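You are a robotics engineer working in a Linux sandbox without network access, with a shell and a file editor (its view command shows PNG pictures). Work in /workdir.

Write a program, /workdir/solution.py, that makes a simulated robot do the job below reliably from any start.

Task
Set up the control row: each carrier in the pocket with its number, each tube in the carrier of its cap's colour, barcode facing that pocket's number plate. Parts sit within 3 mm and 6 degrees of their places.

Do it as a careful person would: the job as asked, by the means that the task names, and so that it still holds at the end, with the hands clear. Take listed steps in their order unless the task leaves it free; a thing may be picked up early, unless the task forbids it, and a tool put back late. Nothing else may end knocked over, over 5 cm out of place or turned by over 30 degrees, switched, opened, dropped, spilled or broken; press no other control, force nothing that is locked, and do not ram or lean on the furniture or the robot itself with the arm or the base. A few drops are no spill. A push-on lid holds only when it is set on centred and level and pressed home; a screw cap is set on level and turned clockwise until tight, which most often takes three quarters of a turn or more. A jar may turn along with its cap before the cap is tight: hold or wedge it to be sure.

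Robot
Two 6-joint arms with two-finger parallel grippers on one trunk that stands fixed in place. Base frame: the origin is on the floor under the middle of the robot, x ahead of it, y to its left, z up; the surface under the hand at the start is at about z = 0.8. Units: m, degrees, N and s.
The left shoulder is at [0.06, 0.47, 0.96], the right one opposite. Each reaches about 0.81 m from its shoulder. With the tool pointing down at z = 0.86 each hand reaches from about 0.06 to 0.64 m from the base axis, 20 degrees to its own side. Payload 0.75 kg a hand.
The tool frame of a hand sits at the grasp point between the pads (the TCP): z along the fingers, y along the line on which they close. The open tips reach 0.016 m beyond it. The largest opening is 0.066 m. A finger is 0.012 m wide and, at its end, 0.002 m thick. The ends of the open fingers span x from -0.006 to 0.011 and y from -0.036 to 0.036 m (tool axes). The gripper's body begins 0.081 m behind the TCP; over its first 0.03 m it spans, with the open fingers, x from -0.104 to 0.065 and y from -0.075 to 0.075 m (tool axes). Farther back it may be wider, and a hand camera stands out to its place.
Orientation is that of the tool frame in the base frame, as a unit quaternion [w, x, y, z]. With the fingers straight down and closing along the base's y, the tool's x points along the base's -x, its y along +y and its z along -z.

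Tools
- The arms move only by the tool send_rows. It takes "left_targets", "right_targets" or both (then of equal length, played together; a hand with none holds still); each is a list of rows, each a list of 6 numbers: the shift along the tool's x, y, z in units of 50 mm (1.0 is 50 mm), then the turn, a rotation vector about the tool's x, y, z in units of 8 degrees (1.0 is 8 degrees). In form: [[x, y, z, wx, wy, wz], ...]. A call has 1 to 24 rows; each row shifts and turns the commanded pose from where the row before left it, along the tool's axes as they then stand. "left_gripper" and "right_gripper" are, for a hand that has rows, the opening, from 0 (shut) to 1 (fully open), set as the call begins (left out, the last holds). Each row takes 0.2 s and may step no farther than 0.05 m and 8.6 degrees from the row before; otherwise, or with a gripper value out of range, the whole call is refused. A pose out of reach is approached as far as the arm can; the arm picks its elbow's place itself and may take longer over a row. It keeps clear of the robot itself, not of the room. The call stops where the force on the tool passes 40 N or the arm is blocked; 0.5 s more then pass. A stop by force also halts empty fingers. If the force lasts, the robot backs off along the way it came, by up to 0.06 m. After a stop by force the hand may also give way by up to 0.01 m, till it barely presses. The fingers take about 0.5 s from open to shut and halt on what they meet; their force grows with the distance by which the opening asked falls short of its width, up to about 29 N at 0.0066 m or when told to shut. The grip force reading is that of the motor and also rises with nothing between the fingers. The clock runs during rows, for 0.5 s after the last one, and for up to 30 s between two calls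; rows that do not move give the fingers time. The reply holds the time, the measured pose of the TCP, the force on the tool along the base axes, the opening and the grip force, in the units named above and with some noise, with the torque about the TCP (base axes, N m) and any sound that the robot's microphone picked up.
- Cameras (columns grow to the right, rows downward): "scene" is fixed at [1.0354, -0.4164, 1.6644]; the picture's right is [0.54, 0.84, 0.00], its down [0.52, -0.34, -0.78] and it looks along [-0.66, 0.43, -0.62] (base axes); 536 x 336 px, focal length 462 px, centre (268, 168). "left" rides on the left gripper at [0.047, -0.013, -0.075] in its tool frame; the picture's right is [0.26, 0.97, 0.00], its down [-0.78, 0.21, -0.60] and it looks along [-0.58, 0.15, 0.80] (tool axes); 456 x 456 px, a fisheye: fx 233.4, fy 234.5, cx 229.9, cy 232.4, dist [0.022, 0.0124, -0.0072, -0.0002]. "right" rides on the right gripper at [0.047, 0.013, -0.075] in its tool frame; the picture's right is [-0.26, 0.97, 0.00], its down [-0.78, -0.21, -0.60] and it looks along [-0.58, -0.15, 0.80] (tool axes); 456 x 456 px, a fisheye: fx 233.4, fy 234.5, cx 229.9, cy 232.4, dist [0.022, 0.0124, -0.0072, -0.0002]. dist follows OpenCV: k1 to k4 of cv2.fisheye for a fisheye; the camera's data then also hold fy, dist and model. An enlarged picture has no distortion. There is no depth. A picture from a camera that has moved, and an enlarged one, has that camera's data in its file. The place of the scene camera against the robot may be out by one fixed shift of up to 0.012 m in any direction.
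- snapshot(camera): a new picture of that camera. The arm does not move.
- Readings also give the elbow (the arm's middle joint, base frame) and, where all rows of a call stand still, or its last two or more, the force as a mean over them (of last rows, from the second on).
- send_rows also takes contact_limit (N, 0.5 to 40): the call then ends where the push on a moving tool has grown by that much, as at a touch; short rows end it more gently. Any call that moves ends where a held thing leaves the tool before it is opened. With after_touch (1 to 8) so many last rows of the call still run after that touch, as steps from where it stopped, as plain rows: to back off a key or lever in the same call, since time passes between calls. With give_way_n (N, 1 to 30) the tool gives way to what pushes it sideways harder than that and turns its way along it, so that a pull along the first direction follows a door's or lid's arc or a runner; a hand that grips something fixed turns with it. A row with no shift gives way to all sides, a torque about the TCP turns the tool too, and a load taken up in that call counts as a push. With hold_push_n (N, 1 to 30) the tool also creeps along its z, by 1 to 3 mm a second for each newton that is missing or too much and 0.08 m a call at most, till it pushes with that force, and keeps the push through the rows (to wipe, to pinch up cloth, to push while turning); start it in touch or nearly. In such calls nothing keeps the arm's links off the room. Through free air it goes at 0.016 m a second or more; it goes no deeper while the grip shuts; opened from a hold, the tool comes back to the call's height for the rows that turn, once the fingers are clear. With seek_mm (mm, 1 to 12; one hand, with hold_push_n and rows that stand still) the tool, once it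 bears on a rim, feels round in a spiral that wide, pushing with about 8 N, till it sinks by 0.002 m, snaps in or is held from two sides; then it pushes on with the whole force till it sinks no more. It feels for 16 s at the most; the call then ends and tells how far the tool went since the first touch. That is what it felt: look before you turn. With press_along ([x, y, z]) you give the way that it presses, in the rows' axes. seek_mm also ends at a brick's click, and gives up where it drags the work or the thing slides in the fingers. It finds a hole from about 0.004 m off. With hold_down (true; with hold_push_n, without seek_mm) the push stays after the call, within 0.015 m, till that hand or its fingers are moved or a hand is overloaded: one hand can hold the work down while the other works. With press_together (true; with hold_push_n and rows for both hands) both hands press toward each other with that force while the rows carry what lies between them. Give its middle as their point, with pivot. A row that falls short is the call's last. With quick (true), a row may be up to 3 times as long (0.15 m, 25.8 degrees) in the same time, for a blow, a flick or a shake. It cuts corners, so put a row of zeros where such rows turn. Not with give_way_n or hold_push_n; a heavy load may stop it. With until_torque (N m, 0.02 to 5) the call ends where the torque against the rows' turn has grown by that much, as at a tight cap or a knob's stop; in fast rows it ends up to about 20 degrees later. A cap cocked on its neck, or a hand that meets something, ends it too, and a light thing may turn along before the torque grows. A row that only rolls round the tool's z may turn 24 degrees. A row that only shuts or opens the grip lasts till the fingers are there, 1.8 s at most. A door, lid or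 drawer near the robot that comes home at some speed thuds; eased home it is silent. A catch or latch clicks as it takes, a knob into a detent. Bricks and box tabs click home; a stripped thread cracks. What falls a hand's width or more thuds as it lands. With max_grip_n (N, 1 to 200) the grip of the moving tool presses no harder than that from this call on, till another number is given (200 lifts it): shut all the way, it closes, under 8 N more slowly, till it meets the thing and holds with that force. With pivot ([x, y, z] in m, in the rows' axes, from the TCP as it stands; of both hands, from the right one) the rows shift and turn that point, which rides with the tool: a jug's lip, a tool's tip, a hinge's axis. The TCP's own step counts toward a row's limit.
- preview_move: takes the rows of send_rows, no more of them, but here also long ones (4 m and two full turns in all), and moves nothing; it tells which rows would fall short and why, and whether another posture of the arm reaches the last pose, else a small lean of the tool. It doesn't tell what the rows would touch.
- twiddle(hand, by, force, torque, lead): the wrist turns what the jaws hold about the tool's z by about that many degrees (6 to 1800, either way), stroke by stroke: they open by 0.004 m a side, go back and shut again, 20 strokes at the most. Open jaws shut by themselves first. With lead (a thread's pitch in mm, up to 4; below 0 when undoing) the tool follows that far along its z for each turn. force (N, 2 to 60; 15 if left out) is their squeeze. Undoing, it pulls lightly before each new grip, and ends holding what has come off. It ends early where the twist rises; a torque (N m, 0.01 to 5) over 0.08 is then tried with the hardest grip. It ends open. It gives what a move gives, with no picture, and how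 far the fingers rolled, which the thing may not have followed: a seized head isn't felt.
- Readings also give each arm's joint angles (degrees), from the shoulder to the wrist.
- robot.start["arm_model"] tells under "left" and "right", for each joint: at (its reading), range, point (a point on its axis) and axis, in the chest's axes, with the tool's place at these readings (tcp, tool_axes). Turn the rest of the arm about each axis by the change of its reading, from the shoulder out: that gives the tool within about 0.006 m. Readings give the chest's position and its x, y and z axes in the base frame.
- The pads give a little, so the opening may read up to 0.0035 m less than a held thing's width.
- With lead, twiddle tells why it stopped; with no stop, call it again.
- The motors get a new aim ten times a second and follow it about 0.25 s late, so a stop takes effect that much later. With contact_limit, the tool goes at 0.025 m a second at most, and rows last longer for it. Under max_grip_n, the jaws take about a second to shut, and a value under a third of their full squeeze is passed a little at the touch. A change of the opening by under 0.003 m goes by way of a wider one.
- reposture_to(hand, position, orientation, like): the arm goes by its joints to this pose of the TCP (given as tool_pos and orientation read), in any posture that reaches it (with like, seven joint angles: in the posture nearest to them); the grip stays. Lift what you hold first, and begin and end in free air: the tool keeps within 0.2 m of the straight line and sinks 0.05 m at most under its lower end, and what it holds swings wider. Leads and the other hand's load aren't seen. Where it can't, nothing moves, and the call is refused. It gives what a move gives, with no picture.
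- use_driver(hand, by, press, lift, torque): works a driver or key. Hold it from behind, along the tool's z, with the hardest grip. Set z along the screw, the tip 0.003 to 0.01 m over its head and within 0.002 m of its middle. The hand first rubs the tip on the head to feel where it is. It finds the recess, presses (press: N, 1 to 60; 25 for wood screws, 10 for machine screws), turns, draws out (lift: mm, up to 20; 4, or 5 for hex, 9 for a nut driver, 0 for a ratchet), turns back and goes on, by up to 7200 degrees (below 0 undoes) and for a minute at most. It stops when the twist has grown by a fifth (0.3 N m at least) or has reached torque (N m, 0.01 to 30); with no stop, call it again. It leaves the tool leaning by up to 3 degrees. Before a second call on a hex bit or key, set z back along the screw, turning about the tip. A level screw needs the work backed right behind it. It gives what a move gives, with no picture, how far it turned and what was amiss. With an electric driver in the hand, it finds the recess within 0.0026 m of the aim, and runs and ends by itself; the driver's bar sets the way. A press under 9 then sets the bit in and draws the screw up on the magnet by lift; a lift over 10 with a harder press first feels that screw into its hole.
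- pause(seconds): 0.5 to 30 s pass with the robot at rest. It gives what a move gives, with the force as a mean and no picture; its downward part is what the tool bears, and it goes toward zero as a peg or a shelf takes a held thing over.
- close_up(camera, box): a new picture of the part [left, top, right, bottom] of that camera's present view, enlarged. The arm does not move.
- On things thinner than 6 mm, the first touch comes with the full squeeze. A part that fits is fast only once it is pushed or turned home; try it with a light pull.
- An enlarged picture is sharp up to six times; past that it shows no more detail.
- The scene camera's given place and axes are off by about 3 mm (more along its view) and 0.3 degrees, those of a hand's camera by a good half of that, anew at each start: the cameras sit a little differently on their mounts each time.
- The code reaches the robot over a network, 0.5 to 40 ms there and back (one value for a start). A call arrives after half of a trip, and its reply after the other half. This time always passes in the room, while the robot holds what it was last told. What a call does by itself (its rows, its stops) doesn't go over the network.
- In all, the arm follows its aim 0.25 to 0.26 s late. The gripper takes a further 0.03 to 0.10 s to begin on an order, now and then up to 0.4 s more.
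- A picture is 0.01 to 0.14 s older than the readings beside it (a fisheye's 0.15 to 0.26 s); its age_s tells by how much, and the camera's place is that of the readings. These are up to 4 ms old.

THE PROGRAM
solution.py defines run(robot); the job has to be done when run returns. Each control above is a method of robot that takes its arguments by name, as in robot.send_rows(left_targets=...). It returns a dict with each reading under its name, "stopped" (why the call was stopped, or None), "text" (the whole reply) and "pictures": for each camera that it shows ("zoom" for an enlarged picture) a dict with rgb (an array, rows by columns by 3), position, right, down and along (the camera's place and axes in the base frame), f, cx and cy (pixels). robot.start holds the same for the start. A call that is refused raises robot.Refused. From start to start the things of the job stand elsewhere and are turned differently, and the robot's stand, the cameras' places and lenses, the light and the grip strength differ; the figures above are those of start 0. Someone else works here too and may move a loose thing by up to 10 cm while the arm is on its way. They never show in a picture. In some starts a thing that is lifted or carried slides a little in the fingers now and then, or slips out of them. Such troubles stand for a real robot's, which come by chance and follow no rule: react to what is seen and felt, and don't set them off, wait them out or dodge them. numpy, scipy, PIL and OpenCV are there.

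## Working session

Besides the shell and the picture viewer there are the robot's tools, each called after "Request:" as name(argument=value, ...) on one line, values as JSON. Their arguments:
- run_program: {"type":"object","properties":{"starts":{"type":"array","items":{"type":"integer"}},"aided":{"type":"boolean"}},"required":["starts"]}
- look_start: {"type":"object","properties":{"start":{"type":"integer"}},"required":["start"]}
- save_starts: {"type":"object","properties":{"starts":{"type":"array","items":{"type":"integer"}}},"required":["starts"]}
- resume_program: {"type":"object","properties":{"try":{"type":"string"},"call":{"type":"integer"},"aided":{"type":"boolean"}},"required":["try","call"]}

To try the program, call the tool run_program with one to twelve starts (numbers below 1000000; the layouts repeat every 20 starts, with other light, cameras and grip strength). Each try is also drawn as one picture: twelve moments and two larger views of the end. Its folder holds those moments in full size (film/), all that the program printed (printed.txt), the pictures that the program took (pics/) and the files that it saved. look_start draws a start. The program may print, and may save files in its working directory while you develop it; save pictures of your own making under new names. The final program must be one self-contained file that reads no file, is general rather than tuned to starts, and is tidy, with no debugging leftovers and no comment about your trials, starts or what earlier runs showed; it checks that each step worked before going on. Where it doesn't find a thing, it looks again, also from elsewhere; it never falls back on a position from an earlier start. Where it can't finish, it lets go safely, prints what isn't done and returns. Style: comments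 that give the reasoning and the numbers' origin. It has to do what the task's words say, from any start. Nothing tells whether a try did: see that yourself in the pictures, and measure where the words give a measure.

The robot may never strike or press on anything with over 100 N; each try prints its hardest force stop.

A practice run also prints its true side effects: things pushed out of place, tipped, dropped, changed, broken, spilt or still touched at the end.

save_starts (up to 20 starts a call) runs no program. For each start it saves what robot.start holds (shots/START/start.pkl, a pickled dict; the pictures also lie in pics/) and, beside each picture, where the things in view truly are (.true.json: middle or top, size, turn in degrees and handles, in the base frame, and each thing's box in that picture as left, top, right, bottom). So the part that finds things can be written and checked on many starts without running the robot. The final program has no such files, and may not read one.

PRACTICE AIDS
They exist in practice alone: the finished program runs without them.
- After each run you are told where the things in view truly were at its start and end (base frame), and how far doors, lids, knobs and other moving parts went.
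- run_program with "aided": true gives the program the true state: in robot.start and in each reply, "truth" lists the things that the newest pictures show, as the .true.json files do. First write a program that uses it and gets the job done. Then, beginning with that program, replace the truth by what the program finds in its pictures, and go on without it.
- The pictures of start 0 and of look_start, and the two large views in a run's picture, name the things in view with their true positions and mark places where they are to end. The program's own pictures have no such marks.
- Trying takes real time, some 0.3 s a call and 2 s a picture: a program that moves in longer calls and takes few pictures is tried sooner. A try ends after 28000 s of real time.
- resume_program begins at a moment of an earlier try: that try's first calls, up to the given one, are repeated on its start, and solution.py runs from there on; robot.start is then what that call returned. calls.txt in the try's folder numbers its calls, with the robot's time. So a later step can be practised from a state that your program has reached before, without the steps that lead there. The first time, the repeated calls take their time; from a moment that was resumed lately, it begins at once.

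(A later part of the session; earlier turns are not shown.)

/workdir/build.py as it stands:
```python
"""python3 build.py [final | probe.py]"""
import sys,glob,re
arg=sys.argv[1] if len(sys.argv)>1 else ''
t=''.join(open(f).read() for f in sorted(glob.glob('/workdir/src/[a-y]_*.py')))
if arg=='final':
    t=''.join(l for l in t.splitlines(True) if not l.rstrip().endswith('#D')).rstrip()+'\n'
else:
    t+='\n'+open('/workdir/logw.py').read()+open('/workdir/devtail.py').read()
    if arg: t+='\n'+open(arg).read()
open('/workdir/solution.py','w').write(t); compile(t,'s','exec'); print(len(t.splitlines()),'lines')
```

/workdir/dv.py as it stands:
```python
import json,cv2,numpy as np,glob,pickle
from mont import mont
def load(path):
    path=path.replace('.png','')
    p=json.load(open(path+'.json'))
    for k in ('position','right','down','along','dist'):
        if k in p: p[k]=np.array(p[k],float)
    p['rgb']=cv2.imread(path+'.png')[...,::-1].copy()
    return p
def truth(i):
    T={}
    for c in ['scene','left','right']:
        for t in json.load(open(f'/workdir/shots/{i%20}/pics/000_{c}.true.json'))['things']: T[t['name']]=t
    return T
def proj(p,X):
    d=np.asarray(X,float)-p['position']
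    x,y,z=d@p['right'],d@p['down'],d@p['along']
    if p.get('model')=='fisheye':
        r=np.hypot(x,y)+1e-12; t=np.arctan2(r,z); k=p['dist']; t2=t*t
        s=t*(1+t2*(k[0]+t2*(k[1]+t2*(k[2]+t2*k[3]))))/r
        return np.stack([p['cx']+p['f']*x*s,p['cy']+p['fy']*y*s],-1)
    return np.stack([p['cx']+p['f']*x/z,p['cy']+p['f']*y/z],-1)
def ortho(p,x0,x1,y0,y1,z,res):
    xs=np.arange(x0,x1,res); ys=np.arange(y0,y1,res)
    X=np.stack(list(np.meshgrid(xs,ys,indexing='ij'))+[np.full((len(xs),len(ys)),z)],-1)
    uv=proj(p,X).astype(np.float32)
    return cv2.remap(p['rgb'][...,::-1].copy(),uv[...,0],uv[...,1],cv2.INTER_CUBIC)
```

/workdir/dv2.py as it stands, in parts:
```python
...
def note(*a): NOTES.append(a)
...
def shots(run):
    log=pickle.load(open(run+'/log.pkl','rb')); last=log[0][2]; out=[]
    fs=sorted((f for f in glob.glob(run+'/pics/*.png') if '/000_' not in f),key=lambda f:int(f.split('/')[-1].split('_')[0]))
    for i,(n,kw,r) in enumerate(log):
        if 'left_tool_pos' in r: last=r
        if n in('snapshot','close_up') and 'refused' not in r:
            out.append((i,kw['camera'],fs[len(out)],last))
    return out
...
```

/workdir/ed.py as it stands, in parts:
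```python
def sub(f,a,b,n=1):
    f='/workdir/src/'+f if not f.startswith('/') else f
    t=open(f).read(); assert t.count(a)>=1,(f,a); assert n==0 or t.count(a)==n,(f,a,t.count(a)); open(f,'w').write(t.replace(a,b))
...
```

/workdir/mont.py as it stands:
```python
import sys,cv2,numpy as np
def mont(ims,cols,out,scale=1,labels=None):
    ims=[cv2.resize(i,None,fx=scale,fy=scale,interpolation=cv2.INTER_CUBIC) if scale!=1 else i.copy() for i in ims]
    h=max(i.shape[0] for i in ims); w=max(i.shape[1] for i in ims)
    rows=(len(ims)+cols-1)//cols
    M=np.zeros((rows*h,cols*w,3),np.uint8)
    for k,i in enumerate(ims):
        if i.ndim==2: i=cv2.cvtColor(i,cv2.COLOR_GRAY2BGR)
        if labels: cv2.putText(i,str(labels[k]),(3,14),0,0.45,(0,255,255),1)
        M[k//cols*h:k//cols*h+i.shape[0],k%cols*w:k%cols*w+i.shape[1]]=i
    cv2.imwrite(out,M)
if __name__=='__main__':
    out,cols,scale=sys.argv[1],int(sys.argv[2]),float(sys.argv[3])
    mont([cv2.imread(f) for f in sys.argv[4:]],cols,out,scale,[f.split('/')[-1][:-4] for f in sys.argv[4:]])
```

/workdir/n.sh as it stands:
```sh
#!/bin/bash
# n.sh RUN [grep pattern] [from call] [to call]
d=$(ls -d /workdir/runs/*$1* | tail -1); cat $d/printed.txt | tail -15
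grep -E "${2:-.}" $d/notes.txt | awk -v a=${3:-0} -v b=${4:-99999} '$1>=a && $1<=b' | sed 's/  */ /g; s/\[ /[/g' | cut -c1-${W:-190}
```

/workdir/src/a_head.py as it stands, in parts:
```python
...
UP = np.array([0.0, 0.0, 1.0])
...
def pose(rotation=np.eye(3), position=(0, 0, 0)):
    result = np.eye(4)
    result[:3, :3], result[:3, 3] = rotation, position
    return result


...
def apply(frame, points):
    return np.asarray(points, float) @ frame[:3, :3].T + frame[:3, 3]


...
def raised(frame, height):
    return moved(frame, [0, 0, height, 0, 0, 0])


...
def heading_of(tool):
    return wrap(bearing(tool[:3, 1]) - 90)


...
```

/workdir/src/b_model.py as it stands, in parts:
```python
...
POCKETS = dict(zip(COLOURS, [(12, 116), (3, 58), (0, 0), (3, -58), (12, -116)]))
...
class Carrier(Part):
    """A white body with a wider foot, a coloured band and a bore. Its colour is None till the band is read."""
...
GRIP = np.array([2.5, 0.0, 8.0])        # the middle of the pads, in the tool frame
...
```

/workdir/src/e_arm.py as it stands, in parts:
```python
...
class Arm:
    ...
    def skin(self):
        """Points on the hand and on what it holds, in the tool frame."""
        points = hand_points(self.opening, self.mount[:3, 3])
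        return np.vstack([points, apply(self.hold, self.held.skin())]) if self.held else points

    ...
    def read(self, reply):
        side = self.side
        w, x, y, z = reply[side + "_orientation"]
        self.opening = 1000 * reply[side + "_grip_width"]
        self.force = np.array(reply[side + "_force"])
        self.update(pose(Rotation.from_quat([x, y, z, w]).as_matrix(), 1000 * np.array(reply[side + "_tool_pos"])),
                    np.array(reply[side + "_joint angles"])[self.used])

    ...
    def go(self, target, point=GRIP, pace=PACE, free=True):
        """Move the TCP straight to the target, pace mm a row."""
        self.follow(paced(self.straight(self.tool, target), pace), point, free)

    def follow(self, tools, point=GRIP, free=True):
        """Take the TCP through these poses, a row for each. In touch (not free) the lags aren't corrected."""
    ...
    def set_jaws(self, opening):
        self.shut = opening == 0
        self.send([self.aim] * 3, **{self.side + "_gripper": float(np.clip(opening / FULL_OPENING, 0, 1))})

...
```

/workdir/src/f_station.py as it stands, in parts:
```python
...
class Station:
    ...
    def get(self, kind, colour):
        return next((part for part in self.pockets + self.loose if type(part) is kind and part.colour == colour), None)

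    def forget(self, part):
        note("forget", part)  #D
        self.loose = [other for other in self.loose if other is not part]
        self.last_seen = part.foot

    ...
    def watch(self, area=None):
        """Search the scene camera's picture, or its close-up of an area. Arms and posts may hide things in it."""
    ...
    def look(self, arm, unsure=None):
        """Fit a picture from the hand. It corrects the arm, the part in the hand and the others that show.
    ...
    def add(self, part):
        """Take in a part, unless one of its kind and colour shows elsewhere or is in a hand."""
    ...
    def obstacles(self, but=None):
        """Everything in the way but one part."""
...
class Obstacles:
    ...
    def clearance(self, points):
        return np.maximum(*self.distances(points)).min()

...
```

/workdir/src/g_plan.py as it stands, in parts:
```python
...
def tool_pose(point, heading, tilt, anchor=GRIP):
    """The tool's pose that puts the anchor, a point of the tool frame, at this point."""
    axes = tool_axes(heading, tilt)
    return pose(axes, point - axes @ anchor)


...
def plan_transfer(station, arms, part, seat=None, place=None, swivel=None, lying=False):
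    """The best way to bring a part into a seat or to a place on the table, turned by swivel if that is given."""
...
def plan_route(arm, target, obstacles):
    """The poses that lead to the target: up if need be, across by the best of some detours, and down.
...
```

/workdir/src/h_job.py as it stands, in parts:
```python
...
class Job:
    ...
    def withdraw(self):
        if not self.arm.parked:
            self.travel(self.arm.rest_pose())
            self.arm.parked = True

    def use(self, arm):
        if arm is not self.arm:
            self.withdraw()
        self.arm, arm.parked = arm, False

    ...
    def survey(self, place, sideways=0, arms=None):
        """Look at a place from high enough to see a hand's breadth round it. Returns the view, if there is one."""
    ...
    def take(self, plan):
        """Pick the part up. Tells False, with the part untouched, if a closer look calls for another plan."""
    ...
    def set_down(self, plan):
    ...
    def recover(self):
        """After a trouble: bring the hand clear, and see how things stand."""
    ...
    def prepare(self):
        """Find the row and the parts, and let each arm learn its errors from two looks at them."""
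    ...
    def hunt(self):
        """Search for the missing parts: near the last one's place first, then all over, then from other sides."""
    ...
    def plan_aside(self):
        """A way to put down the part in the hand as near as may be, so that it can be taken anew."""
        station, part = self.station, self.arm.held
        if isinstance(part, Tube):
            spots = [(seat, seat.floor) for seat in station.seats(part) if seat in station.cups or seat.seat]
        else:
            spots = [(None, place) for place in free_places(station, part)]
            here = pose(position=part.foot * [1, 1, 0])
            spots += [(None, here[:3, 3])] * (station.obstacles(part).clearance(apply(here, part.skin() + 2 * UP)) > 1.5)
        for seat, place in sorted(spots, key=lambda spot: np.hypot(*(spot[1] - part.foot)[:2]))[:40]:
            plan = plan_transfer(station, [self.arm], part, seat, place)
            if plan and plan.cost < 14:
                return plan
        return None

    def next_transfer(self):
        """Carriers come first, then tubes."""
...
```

```bash
cd /workdir; ls runs | tail -12; W=220 ./n.sh 017_start5 'PLAN|TROUBLE|HOLD|DROP|forget|add|PLACED|SHUT|MISSING|DOWN'; cat dv2.py
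```

```text
014_start4
014_start7
015_start10
015_start2
015_start9
016_start10
016_start2
016_start9
017_start0
017_start11
017_start3
017_start5
4 add grey carrier [-107.0 36.6 -0.0] 1.00
4 add red carrier [-109.5 110.8 -0.0] 1.00
4 add unread carrier [-87.7 -170.9 -0.0] 1.00
4 add blue tube [-151.1 -142.1 5.0] 0.97
4 add red tube [-151.0 -97.8 5.0] 0.94
4 add green tube [-151.0 -53.8 5.0] 0.91
6 add yellow carrier [-91.5 243.4 -0.0] 1.00
6 add blue carrier [-176.6 82.7 -0.0] 1.00
8 add green carrier [-87.1 -170.5 -0.0] 1.00
15 MISSING yellow tube [-100.0 0.0 0.0]
17 MISSING yellow tube (-90, 15)
19 MISSING yellow tube (-185, 15)
21 MISSING yellow tube (-90, -100)
23 MISSING yellow tube (5, 15)
25 MISSING yellow tube (-90, 130)
27 MISSING yellow tube (-185, -100)
29 add yellow tube [-149.7 -187.0 5.0] 0.92
38 SHUT red carrier 31.30 [0.19 -0.65 1.37 -0.19 -0.19 -0.61]
40 HOLD red carrier 31.30 [-0.37 -0.02 -1.32] [-0.0 -0.4 57.3] 0.67
41 TROUBLE the red carrier slipped out of the fingers
44 forget red carrier
53 SHUT yellow carrier 31.20 [0.21 -0.01 0.78 -0.20 -0.18 -0.43]
55 HOLD yellow carrier 31.20 [-0.34 -0.05 -1.01] [-0.2 0.2 57.3] 0.75
57 HOLD yellow carrier 28.30 [-0.34 -0.05 -1.01] [0.1 0.2 57.3] 0.17
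58 TROUBLE the yellow carrier slipped out of the fingers
61 forget yellow carrier
71 SHUT blue carrier 31.40 [-0.04 -0.30 0.18 -0.36 -0.52 -0.18]
73 HOLD blue carrier 31.40 [-0.01 -0.14 -0.43] [0.1 0.6 57.3] 0.83
75 HOLD blue carrier 31.40 [-0.02 -0.07 -0.12] [0.6 0.1 57.3] 0.91
77 HOLD blue carrier 31.40 [-0.02 -0.06 -0.14] [0.2 -0.2 57.3] 0.91
81 HOLD blue carrier 31.40 [0.02 -0.08 -0.17] [0.4 0.5 57.3] 0.90
81 DOWN 1.21
84 PLACED blue carrier blue pocket [-0.61 0.40 0.00] 0.00 0.93 0.00
90 add yellow carrier [-26.0 109.7 0.0] 1.00
96 SHUT grey carrier 31.60 [0.4 0.1 2.2 1.4 -0.3 0.1]
98 HOLD grey carrier 31.60 [-1.2 -0.2 -2.3] [0.7 1.9 57.3] 0.78
98 TROUBLE the right arm does not reach there
100 TROUBLE the right arm does not reach there
102 TROUBLE the right arm does not reach there
104 TROUBLE the right arm does not reach there
105 TROUBLE the right arm does not reach there
106 TROUBLE the right arm does not reach there
107 TROUBLE the right arm does not reach there
108 TROUBLE the right arm does not reach there
109 TROUBLE the right arm does not reach there
110 TROUBLE the right arm does not reach there
111 TROUBLE the right arm does not reach there
import glob,json,pickle,sys,time
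for f in sorted(glob.glob('/workdir/src/[a-y]_*.py')): exec(compile(open(f).read(),f,'exec'))
from dv import load,truth
from mont import mont
np.set_printoptions(precision=2,suppress=True,linewidth=170)
def read_tool(r,h):
    q=r[h+'_orientation']; return pose(Rotation.from_quat([*q[1:],q[0]]).as_matrix(),1000*np.array(r[h+'_tool_pos']))
def origin(T):
    o=np.array(T['red capped control tube']['centre'])*1000+[150.6,97.7,0]; o[2]=800; return o
def true_parts(T):
    o=origin(T)
    P=[Pocket(c,pose(position=[*POCKETS[c],0])) for c in COLOURS]
    for n,t in T.items():
        c=np.array(t['centre'])*1000-o
        if 'banded' in n: P.append(Carrier(n.split()[0],pose(position=c-[0,0,23])))
        if 'control' in n: P.append(Tube(n.split()[0],pose(position=c-[0,0,40])))
    return P
NOTES=[]
def note(*a): NOTES.append(a)
def keep(*a): pass
def keep_zoom(*a): pass
def check(*a): pass
def shots(run):
    log=pickle.load(open(run+'/log.pkl','rb')); last=log[0][2]; out=[]
    fs=sorted((f for f in glob.glob(run+'/pics/*.png') if '/000_' not in f),key=lambda f:int(f.split('/')[-1].split('_')[0]))
    for i,(n,kw,r) in enumerate(log):
        if 'left_tool_pos' in r: last=r
        if n in('snapshot','close_up') and 'refused' not in r:
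            out.append((i,kw['camera'],fs[len(out)],last))
    return out
def mkview(h,f,r):
    return View(load(f),read_tool(r,h),r[h+'_grip_width']*1000) if h!='scene' else View(load(f))
def draw(view,parts,scale=2,fingers=False,others=()):
    im=cv2.resize(np.clip(view.rgb[...,::-1],0,255).astype(np.uint8),None,fx=scale,fy=scale,interpolation=cv2.INTER_CUBIC)
    px=lambda u: tuple((((u+.5)*scale-.5)*16).astype(int))
    if parts:
        o=Outline(view,parts,others)
        if len(o.points):
            off,st=o.search(1.5)
            for u,a,s in zip(o.pixels,off,st): cv2.circle(im,px(u),int(12+3*scale),(0,255,0) if abs(a)<.9 and s>8 else (0,128,255),-1,cv2.LINE_AA,4)
    if fingers:
        for side in(-1,1):
            c=apply(view.tool,finger_corners(view.opening,side)).reshape(-1,4,3)
            for k in range(4):
                for a,b in zip(c[:,k],c[1:,k]):
                    for u in view.project(np.linspace(a,b,25)): cv2.circle(im,px(u),14,(255,255,0),-1,cv2.LINE_AA,4)
    return im
def chain0(m,q):
    T=np.eye(4); P=[];A=[]
    for j in (0,1,3,4,5,6):
        p=np.array(m['point'][j])*1000+[0,0,960]; a=unit(np.array(m['axis'][j])); P.append(apply(T,p)); A.append(T[:3,:3]@a)
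        T=T@motion(np.r_[0,0,0,a*(q[j]-m['at'][j])],p)
    tcp=T@pose(np.array(m['tool_axes']).T,np.array(m['tcp'])*1000+[0,0,960]); P=np.array(P);A=np.array(A)
    return tcp,np.c_[np.radians(np.cross(A,tcp[:3,3]-P)),A].T,P,A
def plot(series,title='',w=520,h=330):
    im=np.full((h,w,3),255,np.uint8); A=np.vstack([np.c_[s[0],s[1]] for s in series]); lo,hi=A.min(0),A.max(0)+1e-9
    f=lambda x,y:(int(45+(x-lo[0])/(hi[0]-lo[0])*(w-55)),int(h-20-(y-lo[1])/(hi[1]-lo[1])*(h-40)))
    for ax in(0,1):
        st=10**np.floor(np.log10((hi[ax]-lo[ax])/4)); st*=5 if (hi[ax]-lo[ax])/st>20 else 2 if (hi[ax]-lo[ax])/st>10 else 1
        for t in np.arange(np.ceil(lo[ax]/st)*st,hi[ax],st):
            a,b=(f(t,lo[1]),f(t,hi[1])) if ax==0 else (f(lo[0],t),f(hi[0],t)); cv2.line(im,a,b,(225,225,225)); cv2.putText(im,f'{t:.3g}' if abs(t)>1e-9 else '0',(a[0]-8,h-5) if ax==0 else (2,a[1]+4),0,.35,(0,0,0))
    for s,c in zip(series,[(0,0,255),(0,160,0),(255,0,0),(0,170,220),(200,0,200),(90,90,90)]*9):
        p=[f(x,y) for x,y in zip(s[0],s[1])]
        for a in p: cv2.circle(im,a,2,c,-1)
        if len(s)<3:
            for a,b in zip(p,p[1:]): cv2.line(im,a,b,c,1,cv2.LINE_AA)
    cv2.putText(im,title,(50,13),0,.45,(0,0,0)); return im
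def mkparts(L):
    out=[]
    for k,c,f in L:
        p=Cup(f[:3,3]) if k=='Cup' else globals()[k](c,f); out.append(p)
    return out
def zooms(pat):
    out=[]
    for f in sorted(glob.glob(f'/workdir/runs/{pat}*/keep.pkl')):
        for tag,d,c,fr,yaw,L in pickle.load(open(f,'rb')).get('zoom',[]):
            v=View.__new__(View); v.__dict__=dict(d); v.rgb=v.rgb.astype(np.float32); out.append((f.split('/')[-2]+' '+tag,v,Tube(c,fr),yaw,mkparts(L)))
    return out
def looks(run):
    """(call, View, parts) of every Station.look of a run"""
    run=glob.glob(f'/workdir/runs/{run}')[0]; S={i:(h,f,r) for i,h,f,r in shots(run)}; out=[]; log=pickle.load(open(run+'/log.pkl','rb'))
    for i,fr,tool,op,L in pickle.load(open(run+'/keep.pkl','rb'))['look']:
        i=i if log[i][0]=='snapshot' else i-1; v=View(load(S[i][1]),tool,op); v.frame=fr; out.append((i,v,mkparts(L)))
    return out
```

```bash
cd /workdir; ls runs/017_start5 runs/017_start5/film; sed -n 30,66p runs/017_start5/calls.txt | cut -c1-200; W=200 ./n.sh 017_start5 . 30 62
```

```text
runs/017_start5:
calls.txt
film
film.png
keep.pkl
log.pkl
notes.txt
pics
printed.txt
solution.py

runs/017_start5/film:
00_0s.png
01_13s.png
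02_38s.png
03_63s.png
04_84s.png
05_103s.png
06_126s.png
07_154s.png
08_185s.png
09_223s.png
10_264s.png
11_271s.png
30 72.4 s send_rows
31 75.5 s send_rows
32 75.5 s snapshot
33 78.7 s send_rows
34 78.8 s snapshot
35 81.3 s send_rows
36 81.3 s snapshot
37 83.1 s send_rows
38 84.4 s send_rows
39 85.6 s send_rows
40 85.6 s snapshot
41 89.1 s send_rows
42 90.4 s send_rows
43 91.4 s send_rows
44 91.4 s snapshot
45 96.0 s send_rows
46 98.9 s send_rows
47 98.9 s snapshot
48 100.7 s send_rows
49 100.7 s snapshot
50 102.8 s send_rows
51 102.8 s snapshot
52 104.4 s send_rows
53 105.7 s send_rows
54 106.8 s send_rows
55 106.9 s snapshot
56 110.4 s send_rows
57 110.5 s snapshot
58 112.5 s send_rows
59 113.9 s send_rows
60 115.2 s send_rows
61 115.3 s snapshot
62 119.5 s send_rows
63 122.1 s send_rows
64 122.2 s snapshot
65 123.9 s send_rows
66 124.0 s snapshot
30 route left [-230.6 -59.4 157.1] [-108.5 110.7 86.0] bow [0.00 0.00 0.00] top 157.06 cost 221.12
31 go left by [122.1 170.1 -71.1 8.5 8.4 -10.0] miss [-0.70 0.30 0.62 0.15 0.04 -0.07] dq [0.12 -0.05 -0.09 -0.10 0.30 0.09] lag [-0.07 -0.33 -0.42 -0.10 0.11 0.03] F [-0.70 0.50 0.70]
32 look left SOUND [1.00 -0.24 0.13 0.06 -0.13 0.15] yelP98:0.98 greP100:0.91 bluP79:0.85 greP43:0.91 redC80:0.88 yelC22:0.91 bluC80:0.89
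32 truth red carrier at [-108.6 111.3 23.0] est-true [-0.25 0.16 -0.05] tilt 0 est 0.05 yaw 63.00 label -27.00 est 0.00
33 go left by [-0.9 1.0 -15.6 0.2 0.2 -0.2] miss [-1.2 0.3 -3.0 -0.5 -0.3 -0.1] dq [0.09 0.42 -0.11 -0.01 0.26 -0.01] lag [-0.06 0.11 -0.68 -0.12 0.21 -0.03] F [0.3 0.5 3.5]
34 look left SOUND [-0.24 -0.69 0.37 -0.10 0.03 -0.09] yelP97:0.97 greP101:0.89 bluP79:0.81 greP47:0.87 redC80:0.86 bluC80:0.88
34 truth red carrier at [-108.6 111.3 23.0] est-true [-0.40 0.15 -0.05] tilt 0 est 0.07 yaw 63.00 label -27.00 est 0.00
35 go left by [-0.4 1.3 -26.1 -0.4 -0.4 -0.1] miss [-1.0 -2.7 -0.6 -0.6 0.3 -0.1] dq [0.06 0.14 -0.01 0.85 -0.40 -0.57] lag [-0.10 0.04 -0.38 0.41 -0.33 -0.80] F [0.7 -0.1 4.3]
36 look left SOUND [-0.25 -0.03 -0.44 0.02 0.00 -0.04] yelP100:0.93 greP93:0.86 bluP77:0.73 greP43:0.81 redC82:0.74 bluC57:0.89
36 truth red carrier at [-108.6 111.3 23.0] est-true [-0.45 0.27 -0.06] tilt 0 est 0.08 yaw 63.00 label -27.00 est 0.00
37 go left by [-0.5 -2.1 -4.4 -0.6 0.3 -0.1] miss [0.42 -0.32 1.18 -0.14 -0.34 -0.59] dq [0.06 -0.15 -0.00 -0.22 -0.05 -0.39] lag [-0.07 -0.18 -0.40 0.16 -0.17 -0.41] F [-0.4 -1.0 3.4]
38 SHUT red carrier 31.30 [0.19 -0.65 1.37 -0.19 -0.19 -0.61]
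39 go left by [0.0 0.0 13.1 0.0 0.0 0.0] miss [-0.1 -0.4 3.2 0.2 0.3 -0.0] dq [0.01 -0.50 0.13 0.10 0.03 -0.07] lag [-0.08 -1.87 -0.35 0.50 0.20 -0.68] F [5.7 -5.2 -5.7]
40 look left SOUND [0.16 0.03 -0.05 -0.00 -0.00 0.02] yelP70:0.96 greP89:0.85 bluP41:0.83 bluC68:0.81
40 HOLD red carrier 31.30 [-0.37 -0.02 -1.32] [-0.0 -0.4 57.3] 0.67
40 truth red carrier at [-109.6 111.3 33.0] est-true [-0.05 1.04 -0.05] tilt 0 est 0.42 yaw 63.00 label -27.00 est 0.13
40 route left [-109.2 111.8 51.9] [12.5 115.6 71.0] bow [-25.0 0.0 0.0] top 70.98 cost 132.05
41 go left by [121.7 3.9 19.1 -0.4 0.0 9.3] miss [-0.4 0.3 -3.0 -0.0 -0.1 -0.1] dq [-0.02 0.07 0.50 0.03 -0.59 -0.18] lag [-0.15 -0.13 -0.45 0.30 -0.40 -0.39] F [-8.7 7.2 -0.5]
41 TROUBLE the red carrier slipped out of the fingers
43 go left by [0.0 0.0 7.0 0.0 0.0 0.0] miss [0.0 -0.4 2.6 0.0 0.1 -0.0] dq [0.01 -0.34 0.10 0.06 -0.07 -0.04] lag [-0.07 -1.94 -0.26 -0.15 -0.18 -0.10] F [5.2 -5.1 -5.1]
44 look left SOUND [0.20 -1.07 -0.19 -0.02 -0.04 -0.14] redP49:0.61 yelP62:0.89
44 forget red carrier
45 route left [13.1 114.0 79.0] [-90.4 243.7 86.0] bow [0.00 0.00 0.00] top 86.01 cost 166.07
46 go left by [-103.4 129.7 7.0 1.0 -0.0 5.0] miss [-0.7 1.3 -3.1 0.4 0.6 0.2] dq [-0.18 0.41 0.01 0.02 0.32 0.16] lag [-0.32 -1.36 -0.17 -0.09 -0.14 -0.14] F [7.1 -5.7 -2.4]
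47 look left SOUND [-0.01 -0.22 -0.01 -0.03 -0.05 -0.01] redP42:0.98 yelC79:0.87
47 truth yellow carrier at [-91.6 244.3 23.0] est-true [0.34 0.16 0.00] tilt 0 est 0.03 yaw -145.00 label 125.00 est -0.00
48 go left by [-0.3 1.9 -19.4 0.5 0.7 0.2] miss [-1.15 -0.35 -1.78 -0.87 -0.55 -0.40] dq [0.08 0.26 -0.02 0.16 0.09 -0.35] lag [-0.29 0.11 -0.33 0.06 -0.21 -0.37] F [-0.1 -1.1 4.3]
49 look left SOUND [-0.10 -0.09 0.68 -0.01 -0.06 -0.01] redP41:0.95 yelC80:0.89
49 truth yellow carrier at [-91.6 244.3 23.0] est-true [0.30 -0.13 -0.01] tilt 0 est 0.04 yaw -145.00 label 125.00 est -0.00
50 go left by [-1.0 -0.2 -25.2 -0.8 -0.4 -0.3] miss [-1.60 -1.07 0.19 -0.39 0.03 -0.01] dq [0.25 -0.19 0.31 0.07 -0.29 0.25] lag [-0.09 -0.21 0.13 0.45 -0.55 -0.15] F [-0.1 -0.8 5.0]
51 look left SOUND [-0.42 -0.23 -0.37 0.04 -0.02 -0.05] redP42:0.98 yelC83:0.76
51 truth yellow carrier at [-91.6 244.3 23.0] est-true [0.22 0.30 -0.01] tilt 0 est 0.06 yaw -145.00 label 125.00 est 0.00
52 go left by [-0.8 -0.2 -3.7 -0.4 0.1 -0.0] miss [0.15 0.13 0.39 -0.09 -0.22 -0.41] dq [0.06 0.09 -0.31 -0.29 0.53 -0.11] lag [-0.10 -0.03 -0.24 0.13 0.13 -0.39] F [0.2 -2.1 3.5]
53 SHUT yellow carrier 31.20 [0.21 -0.01 0.78 -0.20 -0.18 -0.43]
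54 go left by [0.0 0.0 13.0 0.0 0.0 0.0] miss [0.06 -0.14 -0.47 0.66 0.64 0.02] dq [0.12 0.09 -0.00 -0.34 -0.05 0.38] lag [-0.04 -1.44 -0.27 0.01 0.14 -0.24] F [5.7 -3.8 -5.3]
55 look left UNSOUND [0.09 0.18 -0.05 0.01 0.00 0.03] 
55 HOLD yellow carrier 31.20 [-0.34 -0.05 -1.01] [-0.2 0.2 57.3] 0.75
55 truth yellow carrier at [-91.6 243.3 37.0] est-true [-0.03 0.87 0.14] tilt 1 est 0.28 yaw -145.00 label 125.00 est -0.02
55 route left [-91.2 243.9 56.4] [3.5 57.6 71.3] bow [-17.7 17.7 0.0] top 71.29 cost 212.12
56 go left by [94.6 -186.3 14.9 0.2 0.2 -10.4] miss [-2.4 -4.2 0.1 0.1 -0.2 -0.2] dq [0.49 0.19 -0.33 -0.15 0.05 0.34] lag [0.60 0.13 -0.91 0.12 0.21 0.01] F [-6.8 7.4 5.1]
57 look left SOUND [0.49 0.30 0.11 0.04 -0.14 -0.03] redP99:0.78 yelP62:0.52 greP37:0.92
57 HOLD yellow carrier 28.30 [-0.34 -0.05 -1.01] [0.1 0.2 57.3] 0.17
57 truth yellow carrier at [-4.6 71.3 71.0] est-true [10.0 -9.0 -18.8] tilt 70 est 0.19 yaw -146.00 label 124.00 est -10.26
58 go left by [-2.4 -4.4 -8.2 0.2 -0.1 -0.2] miss [-1.3 4.8 -1.6 0.4 0.1 0.4] dq [-0.25 -0.44 1.07 0.02 -0.22 0.11] lag [0.10 -0.40 -0.07 0.02 -0.35 0.15] F [0.5 -0.6 3.4]
58 TROUBLE the yellow carrier slipped out of the fingers
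60 go left by [0.0 0.0 16.9 0.0 0.0 0.0] miss [1.5 -1.4 7.7 -0.0 -0.0 -0.0] dq [-0.01 -0.73 -0.09 0.03 -0.07 -0.05] lag [0.1 -2.3 -0.2 0.2 0.0 -0.1] F [6.8 -6.7 -3.9]
61 look left SOUND [-0.06 -0.69 -0.23 -0.10 -0.08 -0.04] redP97:0.85 yelP49:0.65 greP61:0.97
61 forget yellow carrier
62 route left [3.0 54.1 73.5] [-177.4 84.5 86.0] bow [0.00 0.00 0.00] top 85.97 cost 183.44
```

```bash
cd /workdir; cat > /tmp/a.py <<'E'
exec(open('/workdir/dv2.py').read())
run='runs/017_start5'
log=pickle.load(open(run+'/log.pkl','rb'))
for i in (38,39,40,41,42,43,44,53,54,55,56,57,58,59,60,61):
    n,kw,r=log[i]
    print(i,n,len(kw.get('left_targets',[])),r.get('stopped'),r.get('left_grip_width'),r.get('left_grip_force'),r.get('left_tool_pos'),r.get('left_force'),{k:v for k,v in r.items() if 'sound' in k}, [(t['name'][:10],np.round(np.array(t['centre'])*1000),t['tilt']) for t in r.get('truth',[]) if t['name'][:3] in('red','yel') and 'band' in t['name']])
S={i:f for i,h,f,r in shots(run)}
ims=[cv2.imread(S[i]) for i in (40,44,55,57,61,90)]
cv2.imwrite('v/a.png',np.vstack([np.hstack(ims[:3]),np.hstack(ims[3:])]))
E
python3 /tmp/a.py
```

```text
38 send_rows 3 None 0.0313 32.7 [0.3452, 0.1281, 0.8451] [-1.0, 1.1, 4.5] {} [('red banded', array([346., 131., 823.]), 0), ('yellow ban', array([364., 264., 823.]), 0)]
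39 send_rows 3 None 0.0313 33.2 [0.3452, 0.1285, 0.855] [5.7, -5.2, -5.7] {} [('red banded', array([346., 131., 833.]), 0), ('yellow ban', array([364., 264., 823.]), 0)]
40 snapshot 0 None None None None None {} [('red banded', array([346., 131., 833.]), 0), ('yellow ban', array([364., 264., 823.]), 0)]
41 send_rows 8 None 0.0 26.1 [0.4672, 0.1318, 0.8779] [-8.7, 7.2, -0.5] {} [('red banded', array([421., 134., 828.]), 0), ('yellow ban', array([364., 264., 823.]), 0)]
42 send_rows 3 None 0.013 0.0 [0.4668, 0.1311, 0.8771] [-8.0, 5.8, 0.3] {} [('red banded', array([421., 134., 828.]), 0), ('yellow ban', array([364., 264., 823.]), 0)]
43 send_rows 2 None 0.013 0.0 [0.4667, 0.1315, 0.8815] [5.2, -5.1, -5.1] {} [('red banded', array([421., 134., 828.]), 0), ('yellow ban', array([364., 264., 823.]), 0)]
44 snapshot 0 None None None None None {} [('red banded', array([421., 134., 828.]), 0), ('yellow ban', array([364., 264., 823.]), 0)]
53 send_rows 3 None 0.0312 32.7 [0.3642, 0.2616, 0.8449] [-2.8, 1.3, 4.1] {} [('red banded', array([421., 134., 828.]), 0), ('yellow ban', array([364., 264., 823.]), 0)]
54 send_rows 3 None 0.0312 33.2 [0.3639, 0.2618, 0.8585] [5.7, -3.8, -5.3] {} [('red banded', array([421., 134., 828.]), 0), ('yellow ban', array([364., 263., 837.]), 1)]
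55 snapshot 0 None None None None None {} [('red banded', array([421., 134., 828.]), 0), ('yellow ban', array([364., 263., 837.]), 1)]
56 send_rows 11 None 0.0283 33.1 [0.4599, 0.0785, 0.8752] [-6.8, 7.4, 5.1] {} [('red banded', array([435.,  87., 834.]), 77), ('yellow ban', array([451.,  91., 871.]), 70)]
57 snapshot 0 None None None None None {} [('red banded', array([435.,  87., 834.]), 77), ('yellow ban', array([451.,  91., 871.]), 70)]
58 send_rows 3 None 0.0279 32.9 [0.4583, 0.0695, 0.8689] [0.5, -0.6, 3.4] {} [('red banded', array([405.,  49., 823.]), 94), ('yellow ban', array([449.,  82., 866.]), 73)]
59 send_rows 3 None 0.0413 0.1 [0.4583, 0.07, 0.8672] [1.8, -0.6, 2.7] {} [('red banded', array([349., -46., 818.]), 95), ('yellow ban', array([464.,  70., 838.]), 174)]
60 send_rows 4 None 0.0408 0.1 [0.4567, 0.0714, 0.8764] [6.8, -6.7, -3.9] {} [('red banded', array([349., -46., 818.]), 95), ('yellow ban', array([433., 106., 834.]), 44)]
61 snapshot 0 None None None None None {} [('red banded', array([349., -46., 818.]), 95), ('yellow ban', array([430., 110., 834.]), 36)]
```

View /workdir/v/a.png

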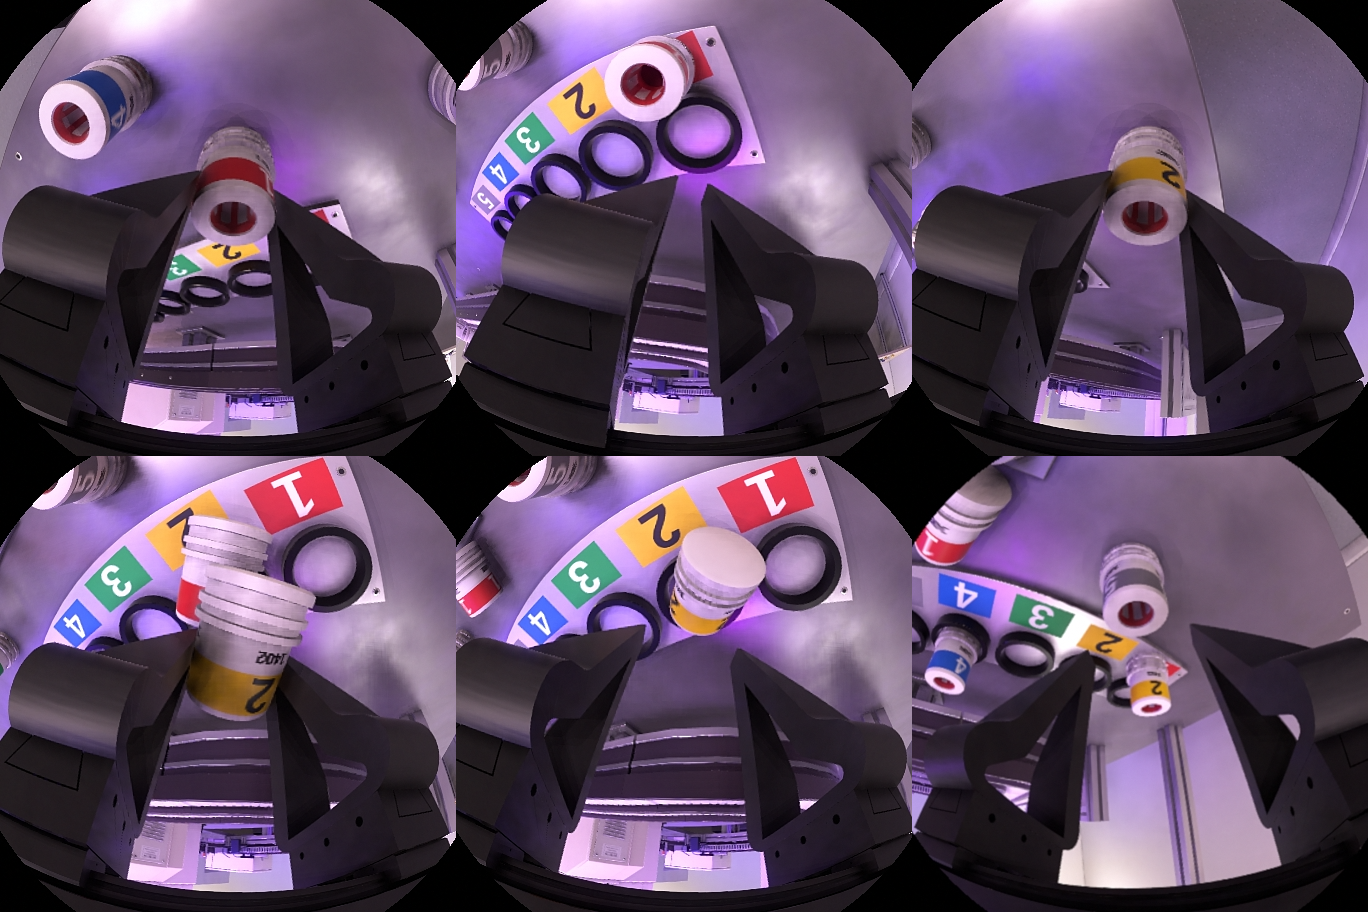

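```bash
cd /workdir; python3 - <<'E'
from ed import *
sub('src/h_job.py',"""            spots += [(None, here[:3, 3])] * (station.obstacles(part).clearance(apply(here, part.skin() + 2 * UP)) > 1.5)
""","""            if station.obstacles(part).clearance(apply(here, part.skin() + 2 * UP)) > 1.5:
                spots.append((None, here[:3, 3]))
""")
E
cat ed.py
cat > p6.py <<'E'
def probe(robot):
    j=Job(robot); j.prepare(); s=j.station; j.hunt()
    rnd=np.random.default_rng(int(1e4*abs(robot.start['left_tool_pos'][0])))
    def drop(plan,share,extra=0):
        arm=plan.arm; part=plan.part
        depth=plan.seat.RIM-plan.seat.FLOOR if plan.seat else 0
        target=raised(tool_pose(plan.place+UP*part.GRIP_HEIGHT,plan.second,plan.tilt),depth+15)
        try:
            way=plan_route(arm,target,s.obstacles(part)); k=max(1,int(share*len(way)))
            arm.follow(way[:k])
            if extra:
                arm.go(raised(arm.tool,25))
                arm.go(tool_pose(apply(arm.tool,GRIP),heading_of(arm.tool),plan.tilt+extra))
        except Trouble as t: note('TROUBLE',t)
        note('DROP',part,part.foot,part.lean)
        arm.held=None; s.forget(part); arm.set_jaws(part.WIDTH+10); robot.pause(seconds=2)
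        arm.go(raised(arm.tool,40)); s.look(arm)
    n=0; gone=set()
    for k in range(16):
        try:
            plan=None
            if n<3: plan=j.next_transfer()
            else:
                for p in s.loose:
                    if isinstance(p,Tube) and str(p) not in gone and not plan:
                        seat=s.get(Carrier,p.colour)
                        if not seat or not seat.seat: seat=Carrier(p.colour,pose(position=(*POCKETS[p.colour],4.3)))
                        plan=plan_transfer(s,j.arms,p,seat)
                for p in s.loose:
                    if isinstance(p,Carrier) and p.colour and not p.seat and str(p) not in gone and not plan:
                        plan=plan_transfer(s,j.arms,p,s.get(Pocket,p.colour))
            if plan is None: break
            j.use(plan.arm)
            if j.arm.held or j.take(plan):
                if n<3: j.set_down(plan); n+=1
                else:
                    gone.add(str(plan.part))
                    if isinstance(plan.part,Tube): drop(plan,rnd.uniform(.2,1))
                    elif len(gone)==5: drop(plan,.4,55)
                    else: drop(plan,rnd.uniform(.72,.92))
        except Trouble as t:
            note('TROUBLE',t); j.recover(); j.hunt()
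    for place in itertools.product((-170,-50),(-160,-40,80,190)):
        try: j.survey(place)
        except Trouble as t: note('TROUBLE',t)
    j.withdraw(); s.watch([(-230, 70), (-250, 0)]); s.watch([(-230, 70), (0, 270)])
E
python3 build.py p6.py
python3 - <<'E'
import pickle,glob
L=pickle.load(open('/workdir/runs/017_start5/log.pkl','rb'))
print([t for t in L[90][2]['truth'] if 'red band' in t['name']])
for f in sorted(glob.glob('/workdir/runs/*/log.pkl')):
    L=pickle.load(open(f,'rb')); ev=[]; n=0; shut={}
    for i,(c,kw,r) in enumerate(L):
        for h in('left','right'):
            if h+'_gripper' in kw:
                shut[h]=kw[h+'_gripper']==0 and r.get(h+'_grip_width',0)>0.008 and r[h+'_grip_width']; n+=bool(shut[h])
            elif shut.get(h) and r.get(h+'_grip_width',1)<0.008: ev.append((n,i,round(shut[h]*1000))); shut[h]=False
    if n: print(f.split('/')[-2],n,ev,end=' | ')
E
```

```text
def sub(f,a,b,n=1):
    f='/workdir/src/'+f if not f.startswith('/') else f
    t=open(f).read(); assert t.count(a)>=1,(f,a); assert n==0 or t.count(a)==n,(f,a,t.count(a)); open(f,'w').write(t.replace(a,b))
def between(f,a,b,new):
    """replace from a up to (not including) b; b=None -> to the end"""
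    f='/workdir/src/'+f; t=open(f).read(); assert t.count(a)==1,(f,a,t.count(a)); i=t.index(a); j=len(t) if b is None else t.index(b,i+1)
    open(f,'w').write(t[:i]+new+t[j:])
1855 lines
[{'name': 'red banded carrier', 'centre': [0.349, -0.046, 0.818], 'size': [0.038, 0.038, 0.046], 'yaw': -111.0, 'tilt': 95, 'foot_top_z': [0.795, 0.841]}]
011_start0 9 [] | 013_start1 2 [] | 013_start2 3 [(2, 56, 31)] | 013_start3 9 [] | 013_start4 4 [] | 013_start5 9 [] | 013_start6 11 [] | 014_start1 9 [] | 014_start2 10 [] | 014_start4 10 [] | 014_start7 10 [] | 015_start10 1 [] | 015_start2 1 [] | 015_start9 1 [] | 016_start10 1 [] | 016_start9 1 [] | 017_start0 6 [] | 017_start11 6 [] | 017_start3 1 [] | 017_start5 4 [(1, 41, 31)] | Traceback (most recent call last):
  File "<stdin>", line 2, in <module>
  File "/workdir/ed.py", line 3, in sub
    t=open(f).read(); assert t.count(a)>=1,(f,a); assert n==0 or t.count(a)==n,(f,a,t.count(a)); open(f,'w').write(t.replace(a,b))
      ~~~~^^^
FileNotFoundError: [Errno 2] No such file or directory: '/workdir/src/src/h_job.py'
```

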